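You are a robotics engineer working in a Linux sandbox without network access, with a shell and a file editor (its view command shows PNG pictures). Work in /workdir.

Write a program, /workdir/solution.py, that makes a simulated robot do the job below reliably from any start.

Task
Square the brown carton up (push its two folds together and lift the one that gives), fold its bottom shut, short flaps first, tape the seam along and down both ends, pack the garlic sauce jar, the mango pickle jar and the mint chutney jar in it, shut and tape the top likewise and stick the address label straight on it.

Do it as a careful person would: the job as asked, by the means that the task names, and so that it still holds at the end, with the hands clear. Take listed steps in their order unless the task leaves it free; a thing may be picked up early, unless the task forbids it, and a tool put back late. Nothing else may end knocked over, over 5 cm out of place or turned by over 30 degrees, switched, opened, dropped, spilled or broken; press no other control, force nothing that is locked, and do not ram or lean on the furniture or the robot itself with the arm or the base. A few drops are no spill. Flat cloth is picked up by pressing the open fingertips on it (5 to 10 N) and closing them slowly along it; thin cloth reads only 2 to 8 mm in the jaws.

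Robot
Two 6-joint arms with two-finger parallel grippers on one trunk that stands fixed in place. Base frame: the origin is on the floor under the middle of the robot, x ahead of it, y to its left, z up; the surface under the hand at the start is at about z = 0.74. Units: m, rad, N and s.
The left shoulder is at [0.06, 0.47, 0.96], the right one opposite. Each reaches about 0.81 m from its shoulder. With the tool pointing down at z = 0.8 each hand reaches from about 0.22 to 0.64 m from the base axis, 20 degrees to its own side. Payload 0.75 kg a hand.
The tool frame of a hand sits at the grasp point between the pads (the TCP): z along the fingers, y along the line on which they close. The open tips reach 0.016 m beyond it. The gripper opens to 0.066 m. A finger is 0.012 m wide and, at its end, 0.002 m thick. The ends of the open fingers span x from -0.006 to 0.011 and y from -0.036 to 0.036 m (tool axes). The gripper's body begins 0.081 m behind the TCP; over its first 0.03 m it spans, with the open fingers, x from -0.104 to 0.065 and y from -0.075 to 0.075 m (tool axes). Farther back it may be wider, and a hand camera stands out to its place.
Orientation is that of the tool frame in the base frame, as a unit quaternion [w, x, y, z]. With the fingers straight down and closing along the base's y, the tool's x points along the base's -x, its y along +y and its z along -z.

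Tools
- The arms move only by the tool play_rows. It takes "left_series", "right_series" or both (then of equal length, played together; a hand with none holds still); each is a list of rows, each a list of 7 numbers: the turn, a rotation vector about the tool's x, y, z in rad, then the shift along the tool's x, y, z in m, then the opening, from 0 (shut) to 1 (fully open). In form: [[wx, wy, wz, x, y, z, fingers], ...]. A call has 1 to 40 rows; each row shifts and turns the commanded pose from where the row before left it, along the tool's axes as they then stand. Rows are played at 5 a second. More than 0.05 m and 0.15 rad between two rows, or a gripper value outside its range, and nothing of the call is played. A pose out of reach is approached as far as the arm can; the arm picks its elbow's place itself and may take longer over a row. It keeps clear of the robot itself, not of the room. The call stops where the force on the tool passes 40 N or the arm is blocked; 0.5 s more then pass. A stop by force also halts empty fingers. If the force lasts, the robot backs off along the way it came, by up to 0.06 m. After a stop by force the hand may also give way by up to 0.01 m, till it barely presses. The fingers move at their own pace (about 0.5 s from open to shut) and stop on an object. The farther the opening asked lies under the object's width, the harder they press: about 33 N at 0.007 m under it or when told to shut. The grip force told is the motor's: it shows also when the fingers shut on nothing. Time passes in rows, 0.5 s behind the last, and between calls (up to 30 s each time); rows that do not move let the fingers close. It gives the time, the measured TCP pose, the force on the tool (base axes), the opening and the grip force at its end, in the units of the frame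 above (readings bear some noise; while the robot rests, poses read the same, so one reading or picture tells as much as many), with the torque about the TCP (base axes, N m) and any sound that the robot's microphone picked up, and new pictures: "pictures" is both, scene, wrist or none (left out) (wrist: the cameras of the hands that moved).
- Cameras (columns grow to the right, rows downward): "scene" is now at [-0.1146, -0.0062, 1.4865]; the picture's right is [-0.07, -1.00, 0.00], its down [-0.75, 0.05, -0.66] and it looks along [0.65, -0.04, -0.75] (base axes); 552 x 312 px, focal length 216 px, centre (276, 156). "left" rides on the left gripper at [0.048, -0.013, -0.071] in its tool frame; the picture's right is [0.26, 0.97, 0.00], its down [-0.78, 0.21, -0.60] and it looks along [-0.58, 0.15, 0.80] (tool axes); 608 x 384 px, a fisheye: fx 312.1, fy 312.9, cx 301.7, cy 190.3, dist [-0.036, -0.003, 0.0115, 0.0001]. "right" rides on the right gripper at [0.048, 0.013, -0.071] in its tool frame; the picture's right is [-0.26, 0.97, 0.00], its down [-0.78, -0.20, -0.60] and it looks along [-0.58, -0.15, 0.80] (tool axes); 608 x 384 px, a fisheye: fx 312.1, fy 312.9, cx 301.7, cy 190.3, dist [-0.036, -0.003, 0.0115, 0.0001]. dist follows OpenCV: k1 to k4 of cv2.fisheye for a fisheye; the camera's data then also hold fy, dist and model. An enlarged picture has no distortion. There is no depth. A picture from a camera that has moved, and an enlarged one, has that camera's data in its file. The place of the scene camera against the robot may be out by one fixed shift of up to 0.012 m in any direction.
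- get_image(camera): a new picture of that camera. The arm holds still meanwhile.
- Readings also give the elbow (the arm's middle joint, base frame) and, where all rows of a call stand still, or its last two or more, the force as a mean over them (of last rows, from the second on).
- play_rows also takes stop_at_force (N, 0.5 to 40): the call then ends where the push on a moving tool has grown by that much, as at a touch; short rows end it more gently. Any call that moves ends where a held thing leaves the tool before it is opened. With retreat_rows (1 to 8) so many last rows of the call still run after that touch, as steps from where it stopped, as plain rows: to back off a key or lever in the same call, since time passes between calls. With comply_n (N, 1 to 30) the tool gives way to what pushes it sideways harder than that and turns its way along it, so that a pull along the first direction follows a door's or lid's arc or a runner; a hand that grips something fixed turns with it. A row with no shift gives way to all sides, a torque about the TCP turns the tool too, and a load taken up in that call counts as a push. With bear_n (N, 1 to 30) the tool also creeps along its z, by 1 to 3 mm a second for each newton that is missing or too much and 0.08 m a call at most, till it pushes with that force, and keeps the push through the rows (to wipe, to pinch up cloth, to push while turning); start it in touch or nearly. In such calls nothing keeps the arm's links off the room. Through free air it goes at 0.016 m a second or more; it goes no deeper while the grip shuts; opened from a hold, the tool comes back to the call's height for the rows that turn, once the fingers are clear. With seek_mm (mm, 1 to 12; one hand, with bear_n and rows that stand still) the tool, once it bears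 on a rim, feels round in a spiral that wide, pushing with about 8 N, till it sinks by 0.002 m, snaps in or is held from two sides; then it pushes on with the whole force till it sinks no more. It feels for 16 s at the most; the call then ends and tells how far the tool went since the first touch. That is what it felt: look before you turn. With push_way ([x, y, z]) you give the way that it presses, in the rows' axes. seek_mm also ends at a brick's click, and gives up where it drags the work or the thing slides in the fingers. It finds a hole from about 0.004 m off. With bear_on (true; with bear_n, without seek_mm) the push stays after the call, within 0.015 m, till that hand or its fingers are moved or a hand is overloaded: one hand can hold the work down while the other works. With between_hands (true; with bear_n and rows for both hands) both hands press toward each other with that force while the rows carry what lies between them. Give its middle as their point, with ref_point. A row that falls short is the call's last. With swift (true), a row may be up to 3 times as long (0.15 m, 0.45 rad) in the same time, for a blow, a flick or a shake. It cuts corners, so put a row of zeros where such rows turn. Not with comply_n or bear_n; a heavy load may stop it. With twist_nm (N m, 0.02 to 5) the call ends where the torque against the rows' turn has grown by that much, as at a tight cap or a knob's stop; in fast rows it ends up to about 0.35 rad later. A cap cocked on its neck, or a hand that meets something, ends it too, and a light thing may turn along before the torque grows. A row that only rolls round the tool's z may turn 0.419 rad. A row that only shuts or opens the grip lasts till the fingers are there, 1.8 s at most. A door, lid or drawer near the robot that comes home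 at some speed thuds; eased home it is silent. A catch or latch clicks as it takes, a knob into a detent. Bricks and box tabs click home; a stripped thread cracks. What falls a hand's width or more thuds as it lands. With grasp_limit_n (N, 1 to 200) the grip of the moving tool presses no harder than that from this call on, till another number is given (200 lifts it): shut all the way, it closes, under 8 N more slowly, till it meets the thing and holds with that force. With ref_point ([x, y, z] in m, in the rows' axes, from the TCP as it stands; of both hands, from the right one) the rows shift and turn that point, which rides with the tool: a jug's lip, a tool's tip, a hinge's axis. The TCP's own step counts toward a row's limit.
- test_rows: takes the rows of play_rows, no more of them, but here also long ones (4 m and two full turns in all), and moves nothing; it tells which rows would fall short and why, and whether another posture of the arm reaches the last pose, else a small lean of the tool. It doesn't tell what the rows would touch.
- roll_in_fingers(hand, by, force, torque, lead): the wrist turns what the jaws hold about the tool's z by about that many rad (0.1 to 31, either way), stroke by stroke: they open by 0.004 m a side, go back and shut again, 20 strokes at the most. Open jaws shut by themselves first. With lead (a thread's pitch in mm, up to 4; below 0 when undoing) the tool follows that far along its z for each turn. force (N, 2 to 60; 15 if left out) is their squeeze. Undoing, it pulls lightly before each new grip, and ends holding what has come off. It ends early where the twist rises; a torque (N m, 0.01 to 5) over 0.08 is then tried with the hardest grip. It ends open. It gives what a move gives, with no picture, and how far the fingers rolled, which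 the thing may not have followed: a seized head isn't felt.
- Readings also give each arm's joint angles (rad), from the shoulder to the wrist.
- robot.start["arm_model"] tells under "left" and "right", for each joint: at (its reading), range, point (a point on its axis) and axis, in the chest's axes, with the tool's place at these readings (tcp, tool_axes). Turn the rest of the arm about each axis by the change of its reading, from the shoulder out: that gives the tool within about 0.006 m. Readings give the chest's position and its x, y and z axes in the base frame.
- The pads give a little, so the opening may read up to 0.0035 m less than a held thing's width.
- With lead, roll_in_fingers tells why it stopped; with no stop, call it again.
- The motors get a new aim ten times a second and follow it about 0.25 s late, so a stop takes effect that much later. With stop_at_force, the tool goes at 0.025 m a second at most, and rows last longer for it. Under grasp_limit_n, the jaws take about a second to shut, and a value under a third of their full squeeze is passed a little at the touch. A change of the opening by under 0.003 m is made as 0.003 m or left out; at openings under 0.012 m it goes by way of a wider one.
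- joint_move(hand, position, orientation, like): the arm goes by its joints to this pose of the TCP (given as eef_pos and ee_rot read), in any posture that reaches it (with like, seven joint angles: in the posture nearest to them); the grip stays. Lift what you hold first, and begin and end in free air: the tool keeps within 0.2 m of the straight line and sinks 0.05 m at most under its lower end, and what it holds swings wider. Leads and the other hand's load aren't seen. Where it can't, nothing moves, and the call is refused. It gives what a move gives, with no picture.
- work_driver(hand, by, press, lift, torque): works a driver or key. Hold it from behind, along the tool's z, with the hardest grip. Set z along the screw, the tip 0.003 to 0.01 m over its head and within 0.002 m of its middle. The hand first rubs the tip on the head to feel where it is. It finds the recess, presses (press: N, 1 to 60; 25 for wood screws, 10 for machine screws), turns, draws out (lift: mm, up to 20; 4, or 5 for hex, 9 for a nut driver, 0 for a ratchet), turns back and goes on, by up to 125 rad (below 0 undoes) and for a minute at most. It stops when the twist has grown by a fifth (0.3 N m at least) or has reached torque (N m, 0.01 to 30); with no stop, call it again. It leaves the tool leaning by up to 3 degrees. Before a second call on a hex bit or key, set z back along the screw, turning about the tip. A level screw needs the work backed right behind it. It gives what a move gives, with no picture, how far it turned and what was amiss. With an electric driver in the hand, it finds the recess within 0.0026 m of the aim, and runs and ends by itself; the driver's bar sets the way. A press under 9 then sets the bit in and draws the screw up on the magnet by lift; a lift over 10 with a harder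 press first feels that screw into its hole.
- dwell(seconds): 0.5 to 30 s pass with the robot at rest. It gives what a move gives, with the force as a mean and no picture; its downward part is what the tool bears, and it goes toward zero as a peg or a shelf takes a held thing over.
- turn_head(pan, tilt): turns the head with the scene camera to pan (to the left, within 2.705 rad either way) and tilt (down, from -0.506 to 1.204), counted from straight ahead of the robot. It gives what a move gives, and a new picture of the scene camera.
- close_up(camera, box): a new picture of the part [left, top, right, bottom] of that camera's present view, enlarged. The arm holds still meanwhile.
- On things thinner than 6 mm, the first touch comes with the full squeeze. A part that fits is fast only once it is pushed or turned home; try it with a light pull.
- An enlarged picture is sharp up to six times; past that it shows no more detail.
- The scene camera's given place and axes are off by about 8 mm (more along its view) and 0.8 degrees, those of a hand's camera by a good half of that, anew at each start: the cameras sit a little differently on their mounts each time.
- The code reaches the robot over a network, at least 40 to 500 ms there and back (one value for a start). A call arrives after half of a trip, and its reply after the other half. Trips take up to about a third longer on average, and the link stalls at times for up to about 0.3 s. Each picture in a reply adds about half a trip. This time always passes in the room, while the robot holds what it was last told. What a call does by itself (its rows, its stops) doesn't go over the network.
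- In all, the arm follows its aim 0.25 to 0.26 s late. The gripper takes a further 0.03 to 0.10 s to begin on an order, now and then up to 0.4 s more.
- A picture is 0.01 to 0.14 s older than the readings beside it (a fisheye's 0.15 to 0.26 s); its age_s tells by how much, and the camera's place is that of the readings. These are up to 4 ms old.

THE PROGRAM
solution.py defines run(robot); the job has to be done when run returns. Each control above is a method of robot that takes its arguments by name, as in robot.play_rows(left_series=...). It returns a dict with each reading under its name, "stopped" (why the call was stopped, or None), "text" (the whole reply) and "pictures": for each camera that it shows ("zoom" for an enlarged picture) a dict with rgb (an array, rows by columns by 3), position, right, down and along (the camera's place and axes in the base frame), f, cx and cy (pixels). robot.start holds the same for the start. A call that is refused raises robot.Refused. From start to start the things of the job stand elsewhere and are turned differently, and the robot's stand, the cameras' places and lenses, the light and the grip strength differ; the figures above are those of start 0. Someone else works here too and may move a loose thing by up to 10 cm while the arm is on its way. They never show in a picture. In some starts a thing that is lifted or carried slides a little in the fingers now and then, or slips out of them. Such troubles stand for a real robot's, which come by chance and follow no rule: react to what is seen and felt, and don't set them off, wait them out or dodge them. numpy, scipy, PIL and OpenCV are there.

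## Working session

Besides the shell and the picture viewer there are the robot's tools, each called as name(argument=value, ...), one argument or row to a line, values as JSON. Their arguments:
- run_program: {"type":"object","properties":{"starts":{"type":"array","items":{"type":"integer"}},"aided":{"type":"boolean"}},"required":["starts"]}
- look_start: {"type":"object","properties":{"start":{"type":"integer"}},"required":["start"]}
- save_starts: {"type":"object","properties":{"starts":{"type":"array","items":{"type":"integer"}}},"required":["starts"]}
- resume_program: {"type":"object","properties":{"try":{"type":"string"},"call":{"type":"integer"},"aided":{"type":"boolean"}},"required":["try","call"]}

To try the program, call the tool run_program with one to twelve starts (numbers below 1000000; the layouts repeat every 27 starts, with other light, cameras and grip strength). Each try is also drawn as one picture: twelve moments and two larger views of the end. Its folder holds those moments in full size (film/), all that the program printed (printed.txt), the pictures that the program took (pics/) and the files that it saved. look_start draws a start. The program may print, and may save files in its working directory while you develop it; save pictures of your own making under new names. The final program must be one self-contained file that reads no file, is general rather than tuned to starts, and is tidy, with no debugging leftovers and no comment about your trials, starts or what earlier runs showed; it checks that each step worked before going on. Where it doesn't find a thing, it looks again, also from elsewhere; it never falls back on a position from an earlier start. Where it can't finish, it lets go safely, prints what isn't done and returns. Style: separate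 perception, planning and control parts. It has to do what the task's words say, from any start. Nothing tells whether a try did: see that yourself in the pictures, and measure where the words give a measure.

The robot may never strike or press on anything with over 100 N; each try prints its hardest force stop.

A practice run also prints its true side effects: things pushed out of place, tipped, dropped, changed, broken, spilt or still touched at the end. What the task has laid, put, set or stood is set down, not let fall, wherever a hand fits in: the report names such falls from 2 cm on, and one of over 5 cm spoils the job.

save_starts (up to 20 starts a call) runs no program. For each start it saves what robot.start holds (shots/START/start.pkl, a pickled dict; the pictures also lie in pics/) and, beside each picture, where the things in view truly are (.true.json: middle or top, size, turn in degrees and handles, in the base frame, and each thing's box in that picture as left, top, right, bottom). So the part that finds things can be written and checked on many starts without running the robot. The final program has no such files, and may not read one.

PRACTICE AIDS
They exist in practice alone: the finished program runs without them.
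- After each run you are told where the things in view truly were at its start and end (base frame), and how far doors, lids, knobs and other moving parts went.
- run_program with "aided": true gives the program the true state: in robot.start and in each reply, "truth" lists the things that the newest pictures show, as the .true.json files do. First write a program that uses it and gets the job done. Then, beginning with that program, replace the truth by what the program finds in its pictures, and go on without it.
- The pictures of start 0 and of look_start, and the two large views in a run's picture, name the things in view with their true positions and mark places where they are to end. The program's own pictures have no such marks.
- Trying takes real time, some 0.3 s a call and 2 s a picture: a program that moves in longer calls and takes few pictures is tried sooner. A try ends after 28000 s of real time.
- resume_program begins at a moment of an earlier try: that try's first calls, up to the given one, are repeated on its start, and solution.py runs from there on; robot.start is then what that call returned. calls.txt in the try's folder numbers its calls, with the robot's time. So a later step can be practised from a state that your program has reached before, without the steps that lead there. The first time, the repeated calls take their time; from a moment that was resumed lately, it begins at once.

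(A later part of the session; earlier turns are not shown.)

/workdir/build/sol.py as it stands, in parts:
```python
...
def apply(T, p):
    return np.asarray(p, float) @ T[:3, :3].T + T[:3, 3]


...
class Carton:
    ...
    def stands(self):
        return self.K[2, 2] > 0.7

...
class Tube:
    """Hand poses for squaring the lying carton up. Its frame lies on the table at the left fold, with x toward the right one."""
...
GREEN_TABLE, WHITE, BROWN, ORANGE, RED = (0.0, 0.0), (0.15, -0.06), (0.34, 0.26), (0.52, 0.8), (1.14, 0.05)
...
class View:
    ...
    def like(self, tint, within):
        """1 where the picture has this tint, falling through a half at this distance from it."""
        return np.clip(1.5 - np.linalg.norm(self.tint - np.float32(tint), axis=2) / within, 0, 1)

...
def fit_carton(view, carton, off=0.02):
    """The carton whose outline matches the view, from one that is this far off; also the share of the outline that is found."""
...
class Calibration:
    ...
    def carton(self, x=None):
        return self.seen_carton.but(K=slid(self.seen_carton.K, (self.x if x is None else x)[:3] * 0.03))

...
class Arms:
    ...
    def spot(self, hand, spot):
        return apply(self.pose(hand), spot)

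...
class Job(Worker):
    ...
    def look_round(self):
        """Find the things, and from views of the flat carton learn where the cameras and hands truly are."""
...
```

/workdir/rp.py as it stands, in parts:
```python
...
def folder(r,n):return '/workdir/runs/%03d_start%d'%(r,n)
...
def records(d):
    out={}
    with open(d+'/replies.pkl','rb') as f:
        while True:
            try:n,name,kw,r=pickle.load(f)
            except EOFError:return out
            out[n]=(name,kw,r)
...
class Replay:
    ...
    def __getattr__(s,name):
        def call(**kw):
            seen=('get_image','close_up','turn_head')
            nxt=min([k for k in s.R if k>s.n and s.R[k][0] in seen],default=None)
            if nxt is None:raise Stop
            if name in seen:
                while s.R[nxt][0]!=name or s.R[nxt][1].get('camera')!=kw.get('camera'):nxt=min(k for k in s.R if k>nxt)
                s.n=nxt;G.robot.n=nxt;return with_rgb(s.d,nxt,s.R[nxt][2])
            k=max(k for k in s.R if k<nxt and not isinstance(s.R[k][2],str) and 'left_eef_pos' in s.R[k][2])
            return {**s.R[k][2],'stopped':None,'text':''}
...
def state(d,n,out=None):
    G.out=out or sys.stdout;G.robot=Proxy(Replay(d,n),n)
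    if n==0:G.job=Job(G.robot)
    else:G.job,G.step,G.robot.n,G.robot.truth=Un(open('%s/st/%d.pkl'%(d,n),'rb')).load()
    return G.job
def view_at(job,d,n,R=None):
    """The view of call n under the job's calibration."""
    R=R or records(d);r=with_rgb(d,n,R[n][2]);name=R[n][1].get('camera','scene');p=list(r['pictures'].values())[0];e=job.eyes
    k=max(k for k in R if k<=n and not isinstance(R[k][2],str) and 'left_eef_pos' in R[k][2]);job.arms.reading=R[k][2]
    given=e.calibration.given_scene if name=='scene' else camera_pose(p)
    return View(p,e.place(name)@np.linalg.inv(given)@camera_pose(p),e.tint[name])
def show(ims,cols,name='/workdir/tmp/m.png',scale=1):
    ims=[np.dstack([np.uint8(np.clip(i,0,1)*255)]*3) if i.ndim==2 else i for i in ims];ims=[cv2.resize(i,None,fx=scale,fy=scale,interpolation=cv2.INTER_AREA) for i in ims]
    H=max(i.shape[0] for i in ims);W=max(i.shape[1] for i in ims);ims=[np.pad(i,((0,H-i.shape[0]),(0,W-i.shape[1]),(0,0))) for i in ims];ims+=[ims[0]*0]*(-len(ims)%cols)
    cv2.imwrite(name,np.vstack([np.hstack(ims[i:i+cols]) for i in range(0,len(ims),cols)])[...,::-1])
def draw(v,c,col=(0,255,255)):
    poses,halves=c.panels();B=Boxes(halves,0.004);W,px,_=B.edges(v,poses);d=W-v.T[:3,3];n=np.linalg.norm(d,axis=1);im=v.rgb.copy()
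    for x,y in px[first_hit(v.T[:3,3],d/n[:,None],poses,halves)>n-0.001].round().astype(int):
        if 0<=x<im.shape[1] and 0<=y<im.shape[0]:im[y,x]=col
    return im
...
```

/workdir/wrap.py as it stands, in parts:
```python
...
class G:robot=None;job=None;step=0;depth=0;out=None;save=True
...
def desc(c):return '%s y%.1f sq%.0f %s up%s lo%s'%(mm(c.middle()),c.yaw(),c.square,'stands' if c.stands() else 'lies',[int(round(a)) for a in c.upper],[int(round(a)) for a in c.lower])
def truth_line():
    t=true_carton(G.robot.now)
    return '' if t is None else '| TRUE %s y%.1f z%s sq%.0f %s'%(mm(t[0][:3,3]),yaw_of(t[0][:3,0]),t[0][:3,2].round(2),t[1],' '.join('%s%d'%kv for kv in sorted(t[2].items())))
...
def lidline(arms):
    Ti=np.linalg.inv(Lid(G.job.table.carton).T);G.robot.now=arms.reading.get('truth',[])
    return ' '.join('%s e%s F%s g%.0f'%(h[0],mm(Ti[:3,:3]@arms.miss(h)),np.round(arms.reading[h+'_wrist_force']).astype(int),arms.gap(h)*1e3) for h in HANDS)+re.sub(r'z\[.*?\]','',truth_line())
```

View /workdir/runs/083_start216/film.png

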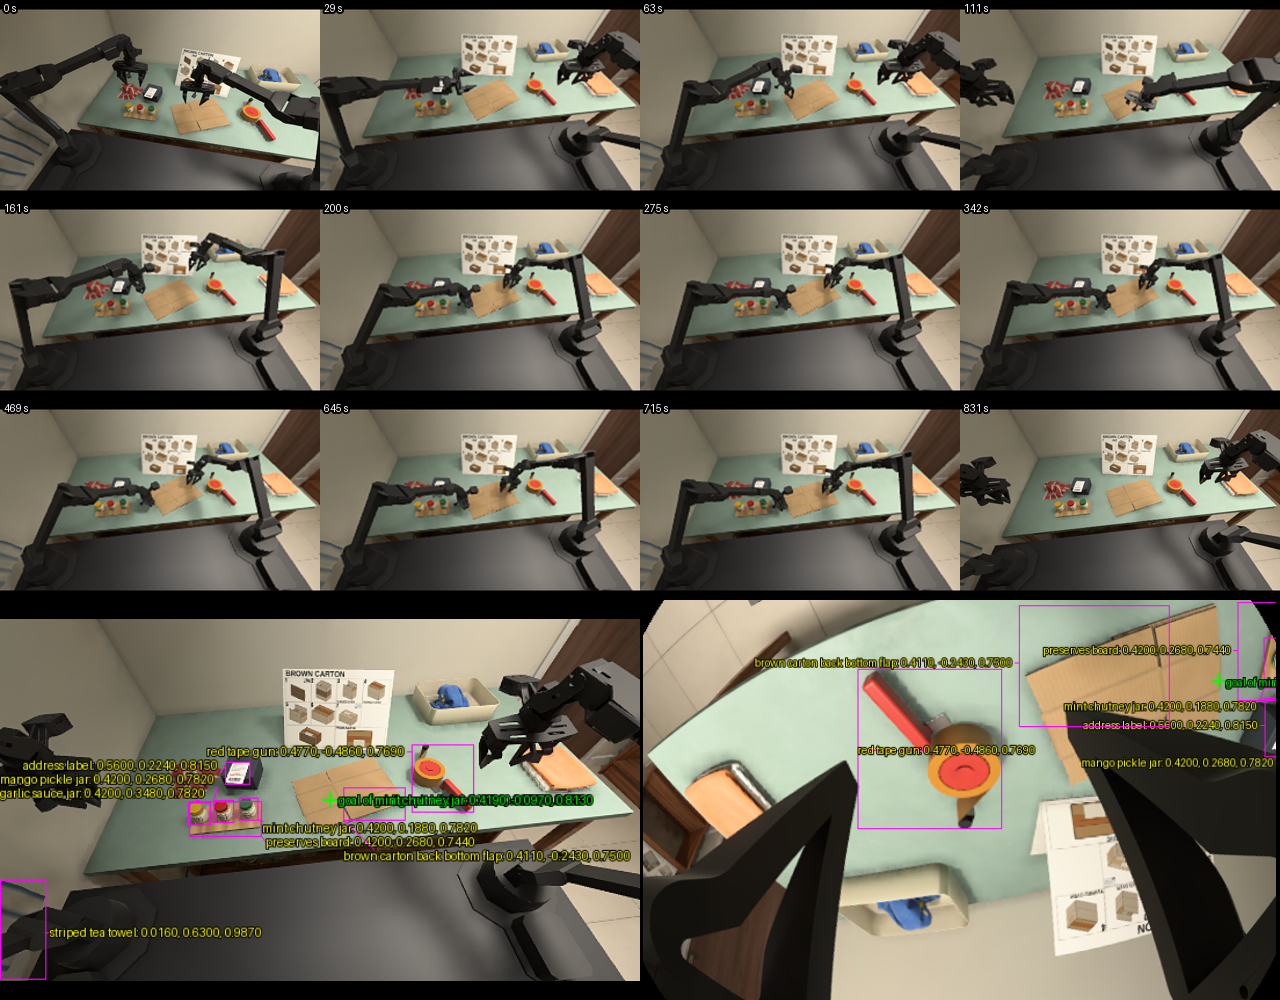

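```bash
cd /workdir; cat > tmp/r4.py <<'E'
import sys;sys.path.insert(0,'/workdir')
from rp import *
r,n,st,a,b=map(int,sys.argv[1:6]);d=folder(r,n);j=state(d,st);R=records(d);c=j.table.carton;tube=Tube(c,0,0.08);Ti=np.linalg.inv(tube.T)
for k in range(a,b):
    x=R[k][2]
    if 'left_eef_pos' not in x:continue
    j.arms.reading=x;L={t['name'][13:]:t for t in x['truth'] if t['name'].startswith('brown carton')}
    f=lambda v:'('+' '.join('%.1f'%(q*1e3) for q in v)+')'
    s=' '.join('%s%s%s'%(k2[:6],f(apply(Ti,v['centre'])),v.get('now','')) for k2,v in L.items() if k2 in('','back wall','right wall'))
    print(k,'LR'[0]*('left_series' in R[k][1])+'R'*('right_series' in R[k][1]),*[h[0]+f(apply(Ti,j.arms.spot(h,Tube.TIPS[h]))) for h in HANDS],np.round(Ti[:3,:3]@x['right_wrist_force']),s)
E
python3 tmp/r4.py 83 216 237 243 270; echo; python3 tmp/r4.py 83 221 96 124 154
```

```text
243 LR l(-10.5 -1.4 21.5) r(361.7 1.3 24.3) [2. 6. 3.] (107.7 -1.6 2.0) back w(247.8 -1.2 11.0)178.0
244 LR l(-11.8 -0.8 2.6) r(362.2 0.5 1.9) [ 2.  1. 11.] (107.7 -1.6 2.0) back w(247.8 -1.2 11.0)178.0
245 LR l(-14.8 2.0 6.6) r(365.9 1.9 22.2) [-0. -1. -7.] (107.7 -1.6 2.0) back w(247.8 -1.2 11.0)178.0
246 R l(-14.7 2.1 7.4) r(357.4 1.5 11.8) [1. 6. 4.] (107.7 -1.6 2.0) back w(247.8 -1.2 11.0)178.0
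247 R l(-15.1 2.1 6.9) r(356.3 -0.1 7.4) [-1. -4.  4.] (107.7 -1.6 2.0) back w(247.8 -1.2 11.0)178.0
248 R l(-15.1 2.1 6.9) r(356.8 -0.8 6.2) [-1. -8. -2.] (107.7 -1.6 2.0) back w(247.8 -1.2 11.0)178.0
249 L l(-17.4 1.5 6.0) r(356.9 -0.5 6.5) [-1. -7. -2.] (107.7 -1.6 2.0) back w(247.8 -1.2 11.0)178.0
250 L l(17.3 1.1 6.2) r(363.6 -1.9 5.9) [ 3. -6. -2.] (120.7 -1.9 2.0) back w(260.8 -1.5 10.0)178.0
251 L l(17.2 0.7 5.9) r(363.8 -1.3 6.4) [ 2. -5. -2.] (120.7 -1.9 2.0) back w(260.8 -1.5 11.0)178.0
252 R l(17.2 0.8 5.8) r(363.0 -0.8 13.5) [14. 22. -6.] (120.7 -1.9 5.0) back w(259.9 -1.1 16.0)178.0
253 R l(16.4 0.8 5.1) r(362.2 -0.9 17.7) [17. 21. -6.] (119.8 -1.5 6.0) back w(259.9 -1.1 18.0)178.0
254 R l(16.5 2.1 6.3) r(362.5 0.1 22.3) [21. 18. -6.] (119.8 -1.5 7.0) back w(259.0 -0.7 21.0)178.0
255 R l(16.3 2.0 6.3) r(360.8 0.0 28.0) [24. 22. -5.] (119.8 -1.5 9.0) back w(259.0 -0.7 25.0)178.0
256 R l(15.5 2.0 5.5) r(360.3 -2.4 37.3) [28. 20. -4.] (118.5 -2.0 12.0) back w(258.2 -2.5 32.0)178.0
257 R l(15.7 2.1 5.6) r(364.0 -1.3 8.7) [ -5. -22.   4.] (120.7 -1.9 2.0) back w(260.4 -2.4 11.0)178.0
258 LR l(-13.9 0.5 7.2) r(365.9 1.0 20.3) [-1. -3. -7.] (120.7 -1.9 2.0) back w(260.4 -2.4 11.0)178.0
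259 R l(-14.6 0.3 7.1) r(360.9 2.2 11.4) [2. 5. 4.] (119.4 -2.4 5.0) back w(259.5 -2.0 10.0)178.0
260 R l(-14.6 0.3 7.1) r(358.5 -1.4 9.2) [ 2.  3. 10.] (117.4 0.6 5.0) back w(258.2 -2.5 9.0)178.0
261 R l(-15.3 0.1 6.5) r(357.4 -1.4 9.5) [0. 1. 2.] (117.4 0.6 5.0) back w(257.3 -2.1 9.0)178.0
262 L l(-17.0 -0.0 5.4) r(357.4 -1.2 10.0) [ 0. -1. -1.] (117.4 0.6 5.0) back w(257.3 -2.1 9.0)178.0
263 L l(17.4 2.1 6.3) r(358.7 -0.6 10.5) [ 0. -1. -0.] (120.6 0.3 5.0) back w(260.4 -2.4 9.0)178.0
264 L l(17.6 1.4 6.3) r(358.7 -0.6 10.5) [-0. -1. -0.] (120.6 0.3 5.0) back w(261.3 -2.8 9.0)178.0
265 R l(17.6 1.4 6.3) r(339.5 -0.0 16.5) [ 5. 24. -7.] (120.6 0.3 5.0) back w(261.3 -2.8 9.0)178.0
266 R l(17.4 2.0 6.3) r(330.2 0.4 19.4) [ 5. 22. -6.] (120.6 0.3 5.0) back w(261.3 -2.8 9.0)178.0
267 R l(17.8 2.2 6.5) r(322.9 0.6 23.3) [ 4. 24. -6.] (120.6 0.3 5.0) back w(261.3 -2.8 9.0)178.0
268 R l(17.1 2.0 5.8) r(314.5 0.1 28.3) [ 4. 23. -6.] (120.6 0.3 5.0) back w(261.3 -2.8 9.0)178.0
269 R l(17.1 2.0 5.8) r(305.4 -1.0 34.9) [ 2. 18. -7.] (120.6 0.3 5.0) back w(261.3 -2.8 9.0)178.0

124 R l(14.1 -11.3 3.5) r(361.5 -16.0 6.3) [-1.  4.  6.] (117.4 4.8 2.0) right (292.4 1.3 4.0)2.0 back w(257.4 2.8 11.0)178.0
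125 LR l(-13.6 -18.1 3.8) r(366.6 -19.3 17.8) [-2. 10. -9.] (117.4 4.8 2.0) right (292.4 2.3 4.0)2.0 back w(257.4 2.8 11.0)178.0
126 R l(-14.8 -18.4 3.5) r(360.3 -19.1 8.6) [ 2. -9.  6.] (117.4 4.8 2.0) right (292.4 2.3 4.0)2.0 back w(257.4 2.8 11.0)178.0
127 R l(-15.7 -17.6 4.0) r(359.6 -20.2 9.3) [  3. -11.   5.] (116.4 4.8 2.0) right (292.4 2.3 4.0)2.0 back w(256.4 2.9 11.0)178.0
128 R l(-15.7 -17.6 4.0) r(359.5 -19.7 9.3) [-0.  5. -1.] (116.4 4.8 2.0) right (291.4 2.4 4.0)2.0 back w(256.4 2.9 11.0)178.0
129 L l(16.0 -11.6 2.9) r(362.3 -18.7 9.2) [ 3.  4. -1.] (119.4 5.7 2.0) right (294.5 3.3 4.0)2.0 back w(258.5 3.8 10.0)178.0
130 L l(15.9 -11.5 2.9) r(362.3 -18.7 9.2) [ 2.  4. -2.] (119.4 5.7 2.0) right (294.5 3.3 4.0)2.0 back w(259.5 3.7 10.0)178.0
131 R l(9.6 -5.3 2.7) r(354.6 -17.2 13.3) [10. -2. -8.] (112.5 9.0 3.0) right (287.6 5.5 8.0)2.0 back w(251.5 6.1 14.0)178.0
132 R l(5.5 -1.7 2.4) r(350.8 -15.8 16.0) [14. -1. -8.] (108.6 10.1 2.0) right (283.6 6.7 7.0)4.6 back w(247.6 7.2 17.0)175.4
133 R l(14.6 -10.7 3.5) r(361.8 -18.5 11.6) [-1.  2.  3.] (117.5 7.8 2.0) right (292.6 5.3 4.0)2.0 back w(257.5 5.8 11.0)178.0
134 LR l(-14.0 -17.2 3.2) r(365.1 -18.8 17.5) [-1. -2. -9.] (117.5 7.8 2.0) right (292.6 5.3 4.0)2.0 back w(257.5 5.8 11.0)178.0
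135 R l(-15.0 -16.9 3.0) r(359.6 -17.7 9.1) [  2. -12.   6.] (116.5 8.8 2.0) right (292.6 5.3 4.0)2.0 back w(256.5 5.9 10.0)178.0
136 R l(-14.7 -16.6 4.2) r(359.0 -15.6 9.4) [ 2. -6.  6.] (115.5 7.9 2.0) right (290.6 6.4 4.0)2.0 back w(255.6 6.9 11.0)178.0
137 R l(-15.2 -17.1 3.5) r(359.1 -16.2 8.7) [ 1. -4.  6.] (115.5 7.9 2.0) right (290.6 6.4 4.0)2.0 back w(255.6 6.9 11.0)178.0
138 R l(-14.9 -16.8 3.6) r(359.6 -18.1 7.3) [-0. -3. -2.] (115.5 7.9 2.0) right (290.6 6.4 4.0)2.0 back w(255.6 6.9 11.0)178.0
139 L l(16.6 -12.4 3.5) r(362.8 -17.4 7.2) [ 1.  3. -1.] (119.5 8.7 2.0) right (294.6 6.2 4.0)2.0 back w(259.6 6.7 11.0)178.0
140 L l(17.0 -13.2 3.1) r(362.8 -17.0 7.6) [ 2.  3. -2.] (119.5 8.7 2.0) right (294.6 5.3 4.0)2.0 back w(259.6 6.7 11.0)178.0
141 R l(10.6 -6.3 2.7) r(356.3 -17.0 9.7) [ 9. -2. -9.] (113.6 9.9 2.0) right (289.6 6.5 6.0)2.0 back w(253.6 7.0 12.0)178.0
142 R l(6.9 -2.8 2.5) r(351.9 -16.9 12.1) [14. -3. -9.] (110.6 10.1 2.0) right (285.6 6.6 6.0)3.8 back w(249.6 8.2 15.0)176.2
143 R l(4.8 -1.5 2.2) r(350.1 -15.9 15.9) [18. -4. -8.] (108.6 11.1 2.0) right (283.6 7.7 8.0)5.3 back w(247.6 8.2 19.0)174.7
144 R l(14.5 -11.8 2.9) r(362.7 -18.8 9.2) [-1.  2.  4.] (118.5 8.7 2.0) right (293.6 5.3 4.0)2.0 back w(258.5 5.8 11.0)178.0
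145 LR l(-14.1 -17.4 6.3) r(366.8 -20.1 14.8) [-2. 12. -9.] (119.5 8.7 2.0) right (294.6 5.3 4.0)2.0 back w(259.5 5.7 11.0)178.0
146 R l(-15.4 -17.2 6.0) r(361.0 -20.5 6.2) [ 2. -9.  6.] (118.5 8.7 2.0) right (293.6 5.3 4.0)2.0 back w(258.5 5.8 11.0)178.0
147 R l(-15.1 -16.9 7.2) r(358.6 -20.4 4.5) [  0. -13.   5.] (116.6 9.8 2.0) right (291.5 4.4 4.0)2.0 back w(255.5 4.9 11.0)178.0
148 R l(-15.7 -17.4 6.6) r(358.7 -18.2 6.7) [  1. -12.   5.] (116.6 9.8 2.0) right (291.5 4.4 4.0)2.0 back w(255.5 4.9 11.0)178.0
149 R l(-15.7 -17.4 6.6) r(358.7 -18.2 6.7) [-1. -4. -2.] (116.6 9.8 2.0) right (291.5 4.4 4.0)2.0 back w(255.5 4.9 11.0)178.0
150 L l(16.9 -14.3 5.6) r(362.1 -17.2 6.7) [ 3. -3. -2.] (119.7 11.7 2.0) right (295.6 7.2 4.0)2.0 back w(259.6 7.7 10.0)178.0
151 L l(17.7 -13.2 6.8) r(362.4 -17.3 6.7) [ 3. -2. -2.] (120.7 11.6 2.0) right (295.6 7.2 4.0)2.0 back w(259.7 8.7 10.0)178.0
152 R l(14.4 -10.1 6.1) r(359.5 -12.4 10.2) [12. -3. -9.] (116.8 13.8 2.0) right (292.8 10.3 5.0)2.9 back w(256.8 10.9 13.0)177.1
153 R l(12.6 -9.2 5.7) r(357.3 -11.4 12.8) [17. -3. -8.] (114.8 14.9 2.0) right (290.9 12.4 6.0)4.1 back w(254.8 12.9 16.0)175.9
```

```bash
cd /workdir; cat src/e_see.py
```

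```text
from d_plan import *

# ======================================================================
# Perception: pictures
# ======================================================================

# Tints: the logarithms of red over green and of green over blue, less those of the table.
GREEN_TABLE, WHITE, BROWN, ORANGE, RED = (0.0, 0.0), (0.15, -0.06), (0.34, 0.26), (0.52, 0.8), (1.14, 0.05)
LIDS = {"garlic sauce jar": (0.37, 0.96), "mango pickle jar": (1.39, 0.11), "mint chutney jar": (-0.51, 0.43)}


def camera_pose(picture):
    R = np.column_stack([picture["right"], picture["down"], picture["along"]])
    return pose(picture["position"], Rotation.from_matrix(R).as_matrix())


def log_colours(picture):
    return np.log(cv2.GaussianBlur(np.asarray(picture["rgb"], np.float32), (0, 0), 0.7) + 6)


def table_tint(pictures):
    """The table's colour for one camera: the greenest of what fills much of these pictures."""
    log = np.vstack([log_colours(picture)[::3, ::3].reshape(-1, 3) for picture in pictures])
    ratios = log[:, :2] - log[:, 1:]
    lit = ratios[(log[:, 1] > 4.2) & (ratios[:, 1] > -0.05)]
    tint = np.median(lit[lit[:, 0] <= np.percentile(lit[:, 0], 12)], axis=0)
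    return np.median(lit[np.abs(lit - tint).sum(axis=1) < 0.08], axis=0)


class View:
    """A picture, the pose of the camera that took it, and the tints in it."""

    def __init__(self, picture, T, table):
        self.rgb, self.T = np.asarray(picture["rgb"]), T
        self.f = np.array([picture["f"], picture.get("fy") or picture["f"]])
        self.centre = np.array([picture["cx"], picture["cy"]]) - 0.5
        self.dist = picture["dist"] if picture.get("model") == "fisheye" else None
        log = log_colours(picture)
        self.light = log[..., 1]
        self.tint = (log[..., :2] - log[..., 1:] - table).astype(np.float32)
        self.dark = (log.max(axis=2) < 4.0).astype(np.float32)
        self.brown = np.clip((self.tint.sum(axis=2) - 0.03) / 0.49, 0, 1)

    def like(self, tint, within):
        """1 where the picture has this tint, falling through a half at this distance from it."""
        return np.clip(1.5 - np.linalg.norm(self.tint - np.float32(tint), axis=2) / within, 0, 1)

    def red(self):
        return np.clip((self.tint[..., 0] - self.tint[..., 1] - 0.2) / 0.6, 0, 1)

    def white(self, share=0.7):
        """1 where the picture has no colour and is as bright as the paper in it, falling through a half at this share of that."""
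        plain = self.like(WHITE, 0.25)
        paper = np.percentile(self.light * (plain > 0.5), 99.5)
        return np.clip(0.5 + (np.exp(self.light - paper) - share) / (1 - share), 0, 1) * plain

    def _bend(self, t):
        k, s = self.dist, t * t
        return 1 + s * (k[0] + s * (k[1] + s * (k[2] + s * k[3])))

    def project(self, points, T=None):
        T = self.T if T is None else T
        p = (np.asarray(points, float) - T[:3, 3]) @ T[:3, :3]
        if self.dist is None:
            return self.centre + self.f * p[..., :2] / np.maximum(p[..., 2:], 1e-3)
        r = np.linalg.norm(p[..., :2], axis=-1, keepdims=True) + 1e-12
        t = np.arctan2(r, p[..., 2:])
        return self.centre + self.f * p[..., :2] * t * self._bend(np.minimum(t, 1.5)) / r

    def rays(self, pixels):
        v = (np.asarray(pixels, float) - self.centre) / self.f
        z = np.ones_like(v[..., :1])
        if self.dist is not None:
            t = d = np.linalg.norm(v, axis=-1, keepdims=True) + 1e-12
            for _ in range(6):
                t = d / self._bend(t)
            v, z = v / d * np.sin(t), np.cos(t)
        return np.concatenate([v, z], -1) @ self.T[:3, :3].T

    def on_level(self, pixels, height):
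        v = self.rays(pixels)
        return self.T[:3, 3] + v * (height - self.T[2, 3]) / np.minimum(v[..., 2:], -1e-3)

    def inside(self, pixels, margin=2):
        return ((pixels >= margin) & (pixels < np.array(self.rgb.shape[1::-1]) - 1 - margin)).all(axis=-1)

    def sample(self, image, pixels):
        grid = pixels.reshape(-1, pixels.shape[-2], 2).astype(np.float32)
        values = cv2.remap(image.astype(np.float32), grid[..., 0], grid[..., 1], cv2.INTER_LINEAR, borderMode=cv2.BORDER_CONSTANT)
        return values.reshape(pixels.shape[:-1])

    def scale(self, point):
        """Pixels to the metre at a point."""
        return self.f[0] / np.linalg.norm(point - self.T[:3, 3])


# ======================================================================
# Perception: fitting shapes to pictures
# ======================================================================

def placed(poses, owner, points):
    return np.einsum("nij,nj->ni", poses[owner, :3, :3], points) + poses[owner, :3, 3]


def first_hit(origin, rays, poses, halves):
    """How far each ray goes till it meets a box; infinite if it meets none."""
    start = np.einsum("bji,bj->bi", poses[:, :3, :3], origin - poses[:, :3, 3])[:, None]
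    way = rays @ poses[:, :3, :3] + 1e-12
    a, b = (-halves[:, None] - start) / way, (halves[:, None] - start) / way
    near, far = np.minimum(a, b).max(axis=2), np.maximum(a, b).min(axis=2)
    return np.where((near <= far) & (near > 0), near, np.inf).min(axis=0)


class Boxes:
    """A shape made of boxes, each with a pose of its own, and points along their edges."""

    def __init__(self, halves, step=0.007):
        owner, points, ways = [], [], []
        for i, half in enumerate(halves):
            for axis, s, t in itertools.product(range(3), (-1, 1), (-1, 1)):
                n = int(2 * half[axis] / step) * int(half[axis] > 0.005)
                p = np.tile(half * np.roll([0, s, t], axis), (n, 1))
                p[:, axis] = half[axis] * (2 * (np.arange(n) + 0.5) / max(n, 1) - 1)
                owner += [i] * n
                points.append(p)
                ways.append(np.tile(np.eye(3)[axis], (n, 1)))
        self.halves, self.owner, self.points, self.ways = halves, np.array(owner), np.vstack(points), np.vstack(ways)

    def edges(self, view, poses, which=slice(None)):
        """The edge points in the room and in the picture, and the edges' normals there."""
        world = placed(poses, self.owner[which], self.points[which])
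        pixels = view.project(world)
        tangent = view.project(placed(poses, self.owner[which], self.points[which] + 0.001 * self.ways[which])) - pixels
        return world, pixels, tangent[:, ::-1] * [1, -1] / (np.linalg.norm(tangent, axis=1, keepdims=True) + 1e-9)

    def outline(self, view, poses):
        """The points on the outline, by box and in its axes, and the picture's outward normals there."""
        _, pixels, normal = self.edges(view, poses)

        def solid(k, which):
            return np.isfinite(first_hit(view.T[:3, 3], view.rays(pixels[which] + k * normal[which]), poses, self.halves))

        keep = np.flatnonzero(view.inside(pixels))
        behind = solid(-0.3, keep)
        on_outline = behind != solid(0.3, keep)
        keep, behind = keep[on_outline], behind[on_outline]
        normal[keep] *= np.where(behind, 1, -1)[:, None]
        keep = keep[solid(-4, keep) & ~solid(4, keep)]
        return self.owner[keep], self.points[keep], normal[keep]


class Hull:
    """A convex shape, given by its corners."""

    def __init__(self, corners):
        self.corners = np.asarray(corners, float)

    def outline(self, view, poses):
        eye = np.linalg.inv(poses[0]) @ view.T
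        rays = self.corners - eye[:3, 3]
        rays /= np.linalg.norm(rays, axis=1, keepdims=True)
        flat = rays @ axes(rays.mean(axis=0), x=eye[:3, 0])
        a = self.corners[cv2.convexHull(np.float32(1000 * flat[:, :2] / np.maximum(flat[:, 2:], 0.02)), returnPoints=False)[:, 0]]
        ways = np.roll(a, -1, axis=0) - a
        counts = (np.linalg.norm(ways, axis=1) / 0.003).astype(int) + 1
        side = np.repeat(np.arange(len(a)), counts)
        points = a[side] + ways[side] * np.concatenate([(np.arange(n) + 0.5) / n for n in counts])[:, None]
        pixels = view.project(apply(poses[0], points))
        tangent = view.project(apply(poses[0], points + 0.01 * ways[side])) - pixels
        keep = view.inside(pixels)
        normal = tangent[:, ::-1] * [1, -1] / (np.linalg.norm(tangent, axis=1, keepdims=True) + 1e-9)
        return np.zeros(keep.sum(), int), points[keep], normal[keep]


def brick(middle, size):
    return CORNERS * np.asarray(size) / 2 + middle


def rounded(middle, size, radius):
    ball = np.array([unit(v) for v in itertools.product((0, 0.5, 1), repeat=3) if any(v)])
    return np.vstack([middle + corner * (np.asarray(size) / 2 - radius + radius * ball) for corner in CORNERS])


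def drum(middle, radius, low, high):
    t = np.linspace(0, 2 * np.pi, 32, endpoint=False)
    return np.vstack([np.column_stack([middle[0] + radius * np.cos(t), middle[1] + radius * np.sin(t), np.full(32, z)]) for z in (low, high)])


class Sight:
    """A shape in a view, the mask that shows it there, and the places where its outline has been found."""

    def __init__(self, view, shape, mask, dark_hides=True):
        self.view, self.shape, self.mask, self.dark_hides = view, shape, mask, dark_hides
        self.hidden = self.sought = 0

    def match(self, poses, reach):
        view = self.view
        owner, points, normal = self.shape.outline(view, poses)
        self.sought, self.hidden, self.found = len(owner), 0, (owner, points, normal, np.zeros(0))
        if not self.sought:
            return
        pixels, steps = view.project(placed(poses, owner, points)), np.arange(-reach - 4, reach + 5)
        line = pixels[:, None] + steps[:, None] * normal[:, None]
        mask, seen = view.sample(self.mask, line), view.inside(line)
        fall = mask[:, 2:-6] + mask[:, 3:-5] - mask[:, 5:-3] - mask[:, 6:-2]
        good = (mask[:, :-8] > 0.7) & (mask[:, 8:] < 0.5) & seen[:, :-8] & seen[:, 8:]
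        if self.dark_hides:
            light = view.sample(view.light, line)
            good &= (light[:, 8:] > light[:, :-8] - 0.6) & (light[:, 8:] > 3.9)
        score = fall * good * (1 - 0.5 * np.abs(steps[4:-4]) / reach)
        best, row = np.clip(score.argmax(axis=1), 1, 2 * reach - 1), np.arange(self.sought)
        before, peak, after = (fall[row, best + k] for k in (-1, 0, 1))
        offset = best - reach + np.clip((after - before) / (2 * np.maximum(2 * peak - before - after, 1e-3)), -1, 1)
        found = score[row, best] > 0.3
        self.found = owner[found], points[found], normal[found], ((pixels * normal).sum(axis=1) + offset)[found]

    def errors(self, poses, camera):
        owner, points, normal, goal = self.found
        return (self.view.project(placed(poses, owner, points), camera) * normal).sum(axis=1) - goal


def gauss_newton(misfit, x, rounds=3):
    """Lessen misfit(x), errors in standard deviations with outliers among them, and x itself. Also gives the normal matrix."""
    for _ in range(rounds):
        errors = misfit(x)
        slopes = np.column_stack([(misfit(x + d) - errors) / 1e-3 for d in np.eye(len(x)) * 1e-3])
        weighted = slopes.T / (1 + (errors / 2) ** 2)
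        normal = weighted @ slopes + np.eye(len(x))
        x = x - np.linalg.solve(normal, weighted @ errors + x)
    return x, normal


class Fit:
    """Finds the numbers x, each about 0 +- 1, with which build(x), the shapes' poses and the camera's, match the sights best."""

    def __init__(self, sights, build, count, reaches):
        def misfit(x, spread=1.0):
            poses, camera = build(x)
            return np.concatenate([sight.errors(poses, camera) for sight in sights]) / spread

        self.x = np.zeros(count)
        for reach in reaches:
            poses, sights[0].view.T = build(self.x)
            for sight in sights:
                sight.match(poses, int(reach))
            self.x, self.normal = gauss_newton(lambda x: misfit(x, max(reach / 4, 0.7)), self.x)
        self.poses, sights[0].view.T = build(self.x)
        self.errors = misfit(self.x)
        self.matched = int((np.abs(self.errors) < 2).sum())
        self.share = self.matched / max(sum(sight.sought for sight in sights), 1)


def nudged(T, x):
    """A pose shifted by the first three numbers and turned about its origin by the last three."""
    return pose(T[:3, 3] + x[:3], rot_exp(x[3:6]) @ T[:3, :3])


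def slid(T, x):
    """A pose shifted on its level by the first two numbers and turned about the vertical by the third."""
    return nudged(T, np.array([x[0], x[1], 0, 0, 0, x[2]]))


def narrowing(view, point, distance):
    """How far to seek an outline, in pixels and round by round, that may be this far off."""
    return np.geomspace(max(view.scale(point) * distance, 4), 3.5, 5)


def fit_on_level(sights, T, off=0.012):
    """The pose of a thing that stands or lies within this distance of the pose T, and the fit."""
    view = sights[0].view
    fit = Fit(sights, lambda x: (slid(T, x * [0.02, 0.02, 0.2])[None], view.T), 3, narrowing(view, T[:3, 3], off))
    return fit.poses[0], fit


def silhouette(view, pieces, T, shrink=1.0):
    """A mask of convex pieces, given by their corners in the frame T."""
    image = np.zeros((np.array(view.rgb.shape[:2]) / shrink).astype(int), np.uint8)
    for corners in pieces:
        pixels = (view.project(apply(T, corners)) + 0.5) / shrink - 0.5
        cv2.fillConvexPoly(image, cv2.convexHull(np.int32(np.round(np.clip(pixels, -3000, 3000) * 8))), 1, shift=3)
    return image


def search(view, mask, pieces, T, turns, within=1.0):
    """Where on its level, within a distance of T and turned from it by one of these angles, a thing fills the mask best. Also how well."""
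    shrink = max(view.scale(T[:3, 3]) / 250, 1.0)
    small = cv2.resize(mask, tuple((np.array(mask.shape[::-1]) / shrink).astype(int)), interpolation=cv2.INTER_AREA)
    origin = view.project(T[:3, 3])
    grid = (np.dstack(np.meshgrid(np.arange(small.shape[1]), np.arange(small.shape[0]))) + 0.5) * shrink - 0.5
    places = view.on_level(grid, T[2, 3])
    far = np.linalg.norm(places - T[:3, 3], axis=2) > within
    best = (-np.inf, T)
    for turn in turns:
        U = turned(T, rot(Z, turn), T[:3, 3])
        inner = silhouette(view, pieces, U, shrink)
        rim = cv2.dilate(inner, np.ones((7, 7), np.uint8)) - inner
        if not inner.any() or not rim.any():
            continue
        kernel = np.float32(inner / inner.sum() - 0.7 * rim / rim.sum())
        anchor = np.clip(np.round((origin + 0.5) / shrink - 0.5), 0, np.array(small.shape[::-1]) - 1).astype(int)
        score = np.where(far, -1, cv2.filter2D(small, -1, kernel, anchor=tuple(anchor.tolist()), borderType=cv2.BORDER_CONSTANT))
        at = np.unravel_index(score.argmax(), score.shape)
        if score[at] > best[0]:
            best = (float(score[at]), pose(places[at], U[:3, :3]))
    return best[1], best[0]


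# ======================================================================
# Perception: the things of the job
# ======================================================================

class Look:
    """How a thing looks: its convex pieces in its own frame, and the mask of a view that shows them."""

    def __init__(self, name, pieces, mask, turns=True, share=0.5):
        self.name, self.pieces, self.mask, self.turns, self.share = name, pieces, mask, turns, share
        self.size = np.abs(np.vstack(pieces)).max()

    def sights(self, view):
        mask = self.mask(view)
        return [Sight(view, Hull(corners), mask, dark_hides=False) for corners in self.pieces]

    def find(self, view, T, within, turn):
        """Its pose within this distance and this turn of T, or None."""
        turns = np.linspace(-turn, turn, 2 * (turn // 7) + 1) if self.turns else [0]
        U, score = search(view, self.mask(view), self.pieces, T, turns, within)
        if score < 0.4:
            return None
        U, fit = fit_on_level(self.sights(view), U)
        return None if fit.share < self.share else U if self.turns else pose(U[:3, 3], T[:3, :3])


def closed(mask, size):
    return cv2.morphologyEx(mask, cv2.MORPH_CLOSE, np.ones((size, size), np.uint8))


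JAR_LOOKS = {name: Look(name, [drum((0, 0), 0.02, 0.0525, JAR_HEIGHT)], lambda view, tint=tint: view.like(tint, 0.4), turns=False)
             for name, tint in LIDS.items()}
GUN_LOOK = Look("tape gun", [drum((0.0375, 0.0075), 0.037, 0.0228, 0.023), rounded([-0.088, -0.017, 0], (0.129, 0.0205, 0.032), 0.004)], View.red)
LABEL_LOOK = Look("address label", [brick((0, 0, 0), (*LABEL, 0.0002))], lambda view: closed(view.white(), 5))
LEAFLET_LOOK = Look("leaflet", [np.array([[x, y, z] for x, z in ((0, 0), (0.153, 0.265)) for y in (-0.21, 0.21)])],
                    lambda view: closed(view.white(0.86), int(view.f[0] * 0.065)), share=0.15)


def find_edge(view):
    """How far ahead the table begins."""
    xs, green = np.arange(0.15, 0.5, 0.002), view.like(GREEN_TABLE, 0.1) * (1 - view.dark)
    lines = view.sample(green, view.project(np.array([[[x, y, TABLE] for x in xs] for y in np.linspace(-0.3, 0.3, 25)])))
    return float(np.median(xs[np.cumsum(0.5 - lines, axis=1)[:, :100].argmax(axis=1)]))


class GripGauge:
    """Tells how the gun lies in the hand, by comparing the hand camera's views with one from when that was known."""

    REACHES = (40, 25, 14, 8, 5, 4)

    def __init__(self, view, mount, grip):
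        fit = Fit(GUN_LOOK.sights(view), lambda x: (np.linalg.inv(grip)[None], nudged(mount, x * np.repeat([0.004, 0.02], 3))), 6, self.REACHES)
        self.camera, self.grip = view.T if fit.matched > 40 else mount, grip

    def read(self, view):
        """The tool's pose in the gun's frame."""
        spread = [0.005, 0.001, 0.001, 0.003, 0.01, 0.04]
        fit = Fit(GUN_LOOK.sights(view), lambda x: (np.linalg.inv(nudged(self.grip, x * spread))[None], self.camera), 6, self.REACHES)
        return np.linalg.inv(fit.poses[0]) if fit.matched > 40 else self.grip


def search_carton(view, carton, within, turns):
    """Where a carton of this shape fills the brown of a view best, and how well."""
    K, score = search(view, view.like(BROWN, 0.22), carton.but(K=np.eye(4)).corners(), carton.K, turns, within)
    return carton.but(K=K), score


def fit_carton(view, carton, off=0.02):
    """The carton whose outline matches the view, from one that is this far off; also the share of the outline that is found."""
    def state(x):
        flaps = dict(lower=carton.lower + 2 * x[4:8] * (min(carton.lower) < 45), upper=carton.upper + 4 * x[8:]) if len(x) > 4 else {}
        return carton.but(K=slid(carton.K, x[:3] * [0.02, 0.02, 0.2]), square=carton.square + 8 * x[3] * (carton.square != FLAT), **flaps).rested()

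    sight = Sight(view, Boxes(carton.panels()[1]), view.brown)
    fit = Fit([sight], lambda x: (state(x).panels()[0], view.T), 12 if carton.stands() else 4, narrowing(view, carton.middle(), off))
    return state(fit.x).but(lower=carton.lower), fit.share


def find_flaps(view, carton):
    """The carton with its upper flaps where the corrugation shows on their ends. Where none shows, an end is turned away or hidden."""
    grain = np.sqrt(np.maximum(cv2.cornerMinEigenVal(np.log(np.exp(view.light) + 12), 5), 0))
    ridges = np.tanh(cv2.morphologyEx(grain, cv2.MORPH_TOPHAT, np.ones((13, 13), np.uint8)) / 0.12)
    end = np.linspace([-0.9, 0, 1], [0.9, 0, 1], 30)

    def support(side, angle):
        poses, halves = carton.folded(side, angle).panels()
        points = apply(poses[8 + side], end * halves[8 + side])
        rays, others = points - view.T[:3, 3], np.arange(12) != 8 + side
        lengths, pixels = np.linalg.norm(rays, axis=1), view.project(points)
        rays /= lengths[:, None]
        seen = view.inside(pixels) & (first_hit(view.T[:3, 3], rays, poses[others], halves[others]) > lengths)
        facing = -rays @ poses[8 + side, :3, 2]
        score = (view.sample(ridges, pixels) * (facing > 0.05) - 0.35 * np.clip(facing / 0.3, 0.4 * (facing > 0.05), 1)) * seen
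        return score.mean() - 0.002 * abs(angle - expected[side])

    expected = carton.upper
    for side in (NEAR, FAR, LEFT, RIGHT) * 2:
        carton = carton.folded(side, max(np.arange(-8, 91, 2.0), key=lambda angle: support(side, angle)))
    return carton


def match_carton(view, carton):
    """The carton that matches a view, with its upper flaps if it stands, and the share of its outline that is found."""
    carton, share = fit_carton(view, carton)
    if carton.stands():
        return fit_carton(view, find_flaps(view, carton), 0.008)
    return fit_carton(view, carton.but(square=FLAT).rested(), 0.008) if carton.square < 8 else (carton, share)


# ======================================================================
# Perception: calibration
# ======================================================================

POSE_SPREAD = np.array([0.02, 0.02, 0.02, 0.05, 0.05, 0.05])
ARM_SPREAD = np.array([0.017, 0.017, 0.017, 0.05, 0.05, 0.05, 0.004, 0.004, 0.004, 0.006, 0.006, 0.006])
SCENE_SPREAD = np.array([0.009, 0.009, 0.009, 0.011, 0.011, 0.011])


def locate_camera(view, carton, off):
    """The camera's pose from the carton's outline, and the matrix that weighs errors in it; None if the outline is not found."""
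    (poses, halves), T = carton.panels(), view.T
    fit = Fit([Sight(view, Boxes(halves), view.brown)], lambda x: (poses, nudged(T, x * POSE_SPREAD)), 6, np.geomspace(off, 3.5, 7))
    if fit.share < 0.4 or fit.matched < 40:
        return None
    doubt = np.linalg.inv(fit.normal) * np.outer(POSE_SPREAD, POSE_SPREAD) + np.diag([2e-4] * 3 + [5e-4] * 3) ** 2
    return view.T, np.linalg.cholesky(np.linalg.inv(doubt)).T


class Calibration:
    """The joints' zero errors, the cameras' true places and the flat carton's, from views of that carton."""

    def __init__(self, mounts, scene, carton=None):
        self.given_mounts, self.given_scene, self.seen_carton = mounts, scene, carton
        self.looks, self.x = [], np.zeros(33)

    def zero(self, hand, x=None):
        return self._arm(hand, self.x if x is None else x)[:6]

    def mount(self, hand, x=None):
        errors = self._arm(hand, self.x if x is None else x)
        return self.given_mounts[hand] @ pose(errors[6:9], rot_exp(errors[9:]))

    @staticmethod
    def _arm(hand, x):
        return x[9:].reshape(2, 12)[HANDS.index(hand)] * ARM_SPREAD

    def camera(self, name, joints=None, x=None):
        x = self.x if x is None else x
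        if name == "scene":
            return nudged(self.given_scene, x[3:9] * SCENE_SPREAD)
        return forward(name, joints + self.zero(name, x)) @ self.mount(name, x)

    def carton(self, x=None):
        return self.seen_carton.but(K=slid(self.seen_carton.K, (self.x if x is None else x)[:3] * 0.03))

    def add(self, name, joints, view):
        """Learn from one more view. False if the carton is not found in it."""
        known = sum(look[0] == name for look in self.looks) >= 3
        carton, back = self.carton(), np.linalg.inv(view.T) @ self.camera(name, joints)
        found = locate_camera(view, carton, 25 if known or name == "scene" else 50)
        if found:
            self.looks.append((name, joints, carton.K, found[0] @ back, found[1]))
            self.x = least_squares(self.misfit, self.x, method="lm").x
        return bool(found)

    def misses(self, x):
        back = np.linalg.inv(self.carton(x).K)
        for name, joints, K, T, weight in self.looks:
            U = K @ back @ self.camera(name, joints, x)
            yield weight @ np.r_[U[:3, 3] - T[:3, 3], rot_log(U[:3, :3] @ T[:3, :3].T)]

    def misfit(self, x):
        return np.concatenate([e / (1 + e @ e / 400) ** 0.25 for e in self.misses(x)] + [x])

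    def drop_strays(self):
        """Forget the views that do not agree with the rest."""
        misses = [np.linalg.norm(e) for e in self.misses(self.x)]
        self.looks = [look for look, miss in zip(self.looks, misses) if miss < max(12, 4 * np.median(misses))]
        self.x = least_squares(self.misfit, self.x, method="lm").x
```

```bash
cd /workdir
cat > tmp/r5.py <<'E'
import sys;sys.path.insert(0,'/workdir')
from rp import *
d=folder(83,217);j=state(d,0);R=records(d)
import sol
om=sol.match_carton;ims=[]
def mc(view,c):
    r=om(view,c);print('match',desc(c),'->',desc(r[0]),round(r[1],2));ims.append(draw(view,r[0]));return r
sol.match_carton=mc
osr=sol.search_carton
def sc(view,c,*a):
    r=osr(view,c,*a);print('search',desc(r[0]),round(r[1],2));ims.append(view.like(BROWN,.22));return r
sol.search_carton=sc
try:j.look_round()
except BaseException as e:print(repr(e))
show(ims[:6],2,scale=0.8)
E
python3 tmp/r5.py
```

```text
search (465 -177 746) y-97.5 sq2 lies up[0, 0, 0, 0] lo[0, 0, 0, 0] 0.87
match (465 -177 746) y-97.5 sq2 lies up[0, 0, 0, 0] lo[0, 0, 0, 0] -> (460 -181 746) y-97.1 sq2 lies up[0, 0, 0, 0] lo[0, 0, 0, 0] 0.46
search (461 -175 746) y-97.5 sq2 lies up[0, 0, 0, 0] lo[0, 0, 0, 0] 0.87
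match (461 -175 746) y-97.5 sq2 lies up[0, 0, 0, 0] lo[0, 0, 0, 0] -> (461 -171 746) y-97.0 sq2 lies up[0, 0, 0, 0] lo[0, 0, 0, 0] 0.47
search (397 89 746) y-120.0 sq2 lies up[0, 0, 0, 0] lo[0, 0, 0, 0] 0.45
match (397 89 746) y-120.0 sq2 lies up[0, 0, 0, 0] lo[0, 0, 0, 0] -> (390 75 746) y-122.2 sq2 lies up[0, 0, 0, 0] lo[0, 0, 0, 0] 0.19
search (476 -183 746) y-97.5 sq2 lies up[0, 0, 0, 0] lo[0, 0, 0, 0] 0.56
match (476 -183 746) y-97.5 sq2 lies up[0, 0, 0, 0] lo[0, 0, 0, 0] -> (481 -168 746) y-99.6 sq2 lies up[0, 0, 0, 0] lo[0, 0, 0, 0] 0.49
Trouble('the carton is not to be seen as it should be')
```

View /workdir/tmp/m.png

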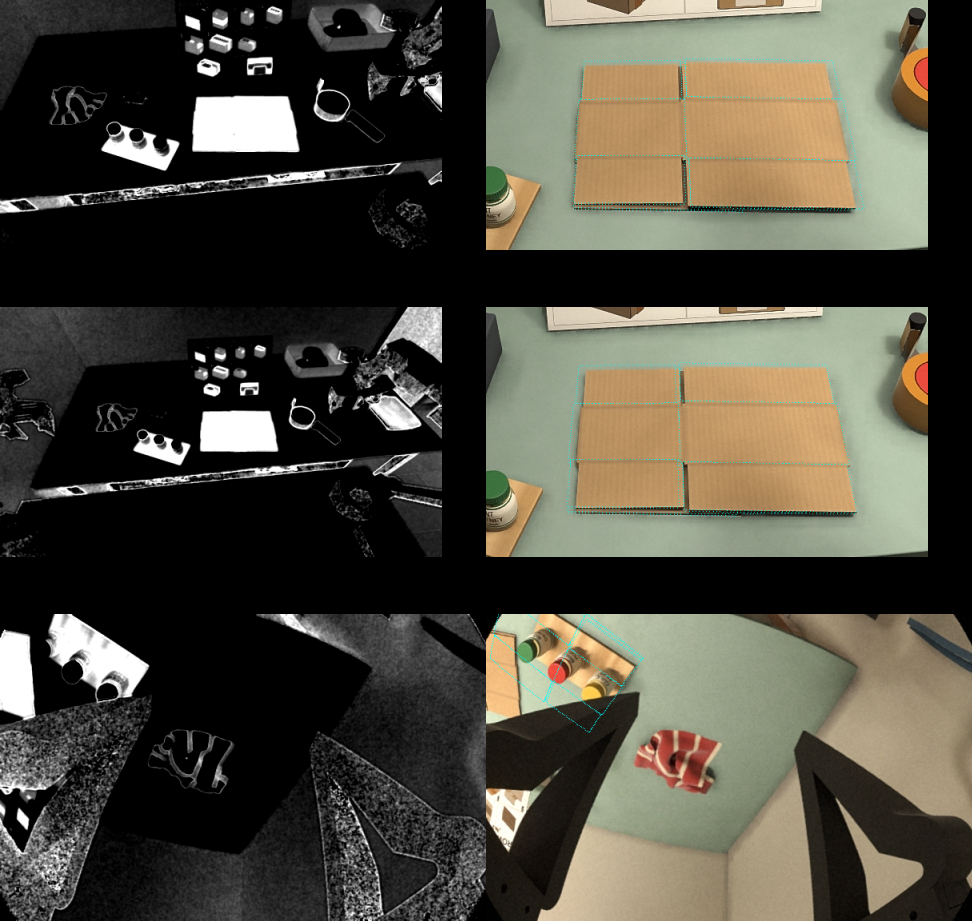

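```bash
cd /workdir; cat > tmp/r6.py <<'E'
import sys;sys.path.insert(0,'/workdir')
from rp import *
r=int(sys.argv[1])
for n in map(int,sys.argv[2:]):
  d=folder(r,n);R=records(d)
  for k in sorted(int(f[:-4]) for f in os.listdir(d+'/st')):
    if R[k][0]!='close_up':continue
    j=state(d,k)
    if j.table.carton is None or not j.table.carton.stands():continue
    v=view_at(j,d,k);c=j.table.carton;f,s=fit_carton(v,c,0.004)
    kk=max(i for i in R if i<=k and not isinstance(R[i][2],str) and R[i][2].get('truth'));G.robot.now=R[kk][2]['truth']
    print(n,k,'%.2f'%s,desc(c)[:60],re.sub(r'z\[.*?\]','',truth_line()))
E
python3 tmp/r6.py 82 219 221 216
```

```text
219 145 0.89 (384 -60 861) y-92.9 sq97 stands up[7, -1, -4, 2] lo[0, 0, 0 | TRUE (376 -67 860) y-92.8  sq82 
219 152 0.77 (383 -60 861) y-91.1 sq93 stands up[7, 47, -5, 45] lo[0, 0,  | TRUE (375 -66 860) y-91.0  sq87 lb43 rb43
219 170 0.85 (389 -64 861) y-109.0 sq90 stands up[23, 76, 19, 84] lo[0, 0 | TRUE (382 -70 861) y-108.6  sq90 bb19 fb19 rb81
219 187 0.57 (345 16 861) y-116.8 sq80 stands up[31, 72, 54, 78] lo[0, 0, | TRUE (325 24 860) y-116.4  sq90 fb18 lb80 rb80
219 201 0.98 (327 30 861) y-117.2 sq89 stands up[17, 66, 19, 84] lo[0, 0, | TRUE (325 24 860) y-116.4  sq90 fb18 lb80 rb80
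219 215 0.86 (383 -64 861) y-92.9 sq90 stands up[23, 84, 10, 84] lo[0, 0, | TRUE (375 -70 861) y-92.4  sq90 bb18 fb17 rb80
219 227 0.86 (387 -67 861) y-107.2 sq90 stands up[25, 78, 26, 90] lo[0, 0 | TRUE (380 -73 861) y-106.7  sq90 bb21 fb22 rb82
219 243 0.98 (322 -24 861) y-125.2 sq89 stands up[19, 66, 21, 84] lo[0, 0 | TRUE (321 -31 861) y-124.6  sq90 bb20 fb20 rb81
219 257 0.87 (383 -62 861) y-92.3 sq90 stands up[24, 82, 13, 82] lo[0, 0, | TRUE (375 -68 861) y-92.0  sq90 bb19 fb20 rb81
219 273 0.85 (386 -62 861) y-108.2 sq90 stands up[24, 76, 24, 86] lo[0, 0 | TRUE (380 -68 861) y-108.0  sq90 bb20 fb23 rb83
219 297 0.97 (329 -9 861) y-130.2 sq89 stands up[20, 58, 22, 84] lo[0, 0, | TRUE (328 -15 860) y-129.5  sq90 bb21 fb21 lb82 rb82
219 311 0.87 (386 -64 861) y-92.2 sq90 stands up[25, 86, 14, 84] lo[0, 0, | TRUE (378 -70 861) y-91.8  sq90 bb20 fb21 rb82
219 323 0.86 (389 -64 861) y-108.3 sq90 stands up[24, 76, 24, 90] lo[0, 0 | TRUE (382 -70 861) y-108.0  sq90 bb20 fb23 rb83
```

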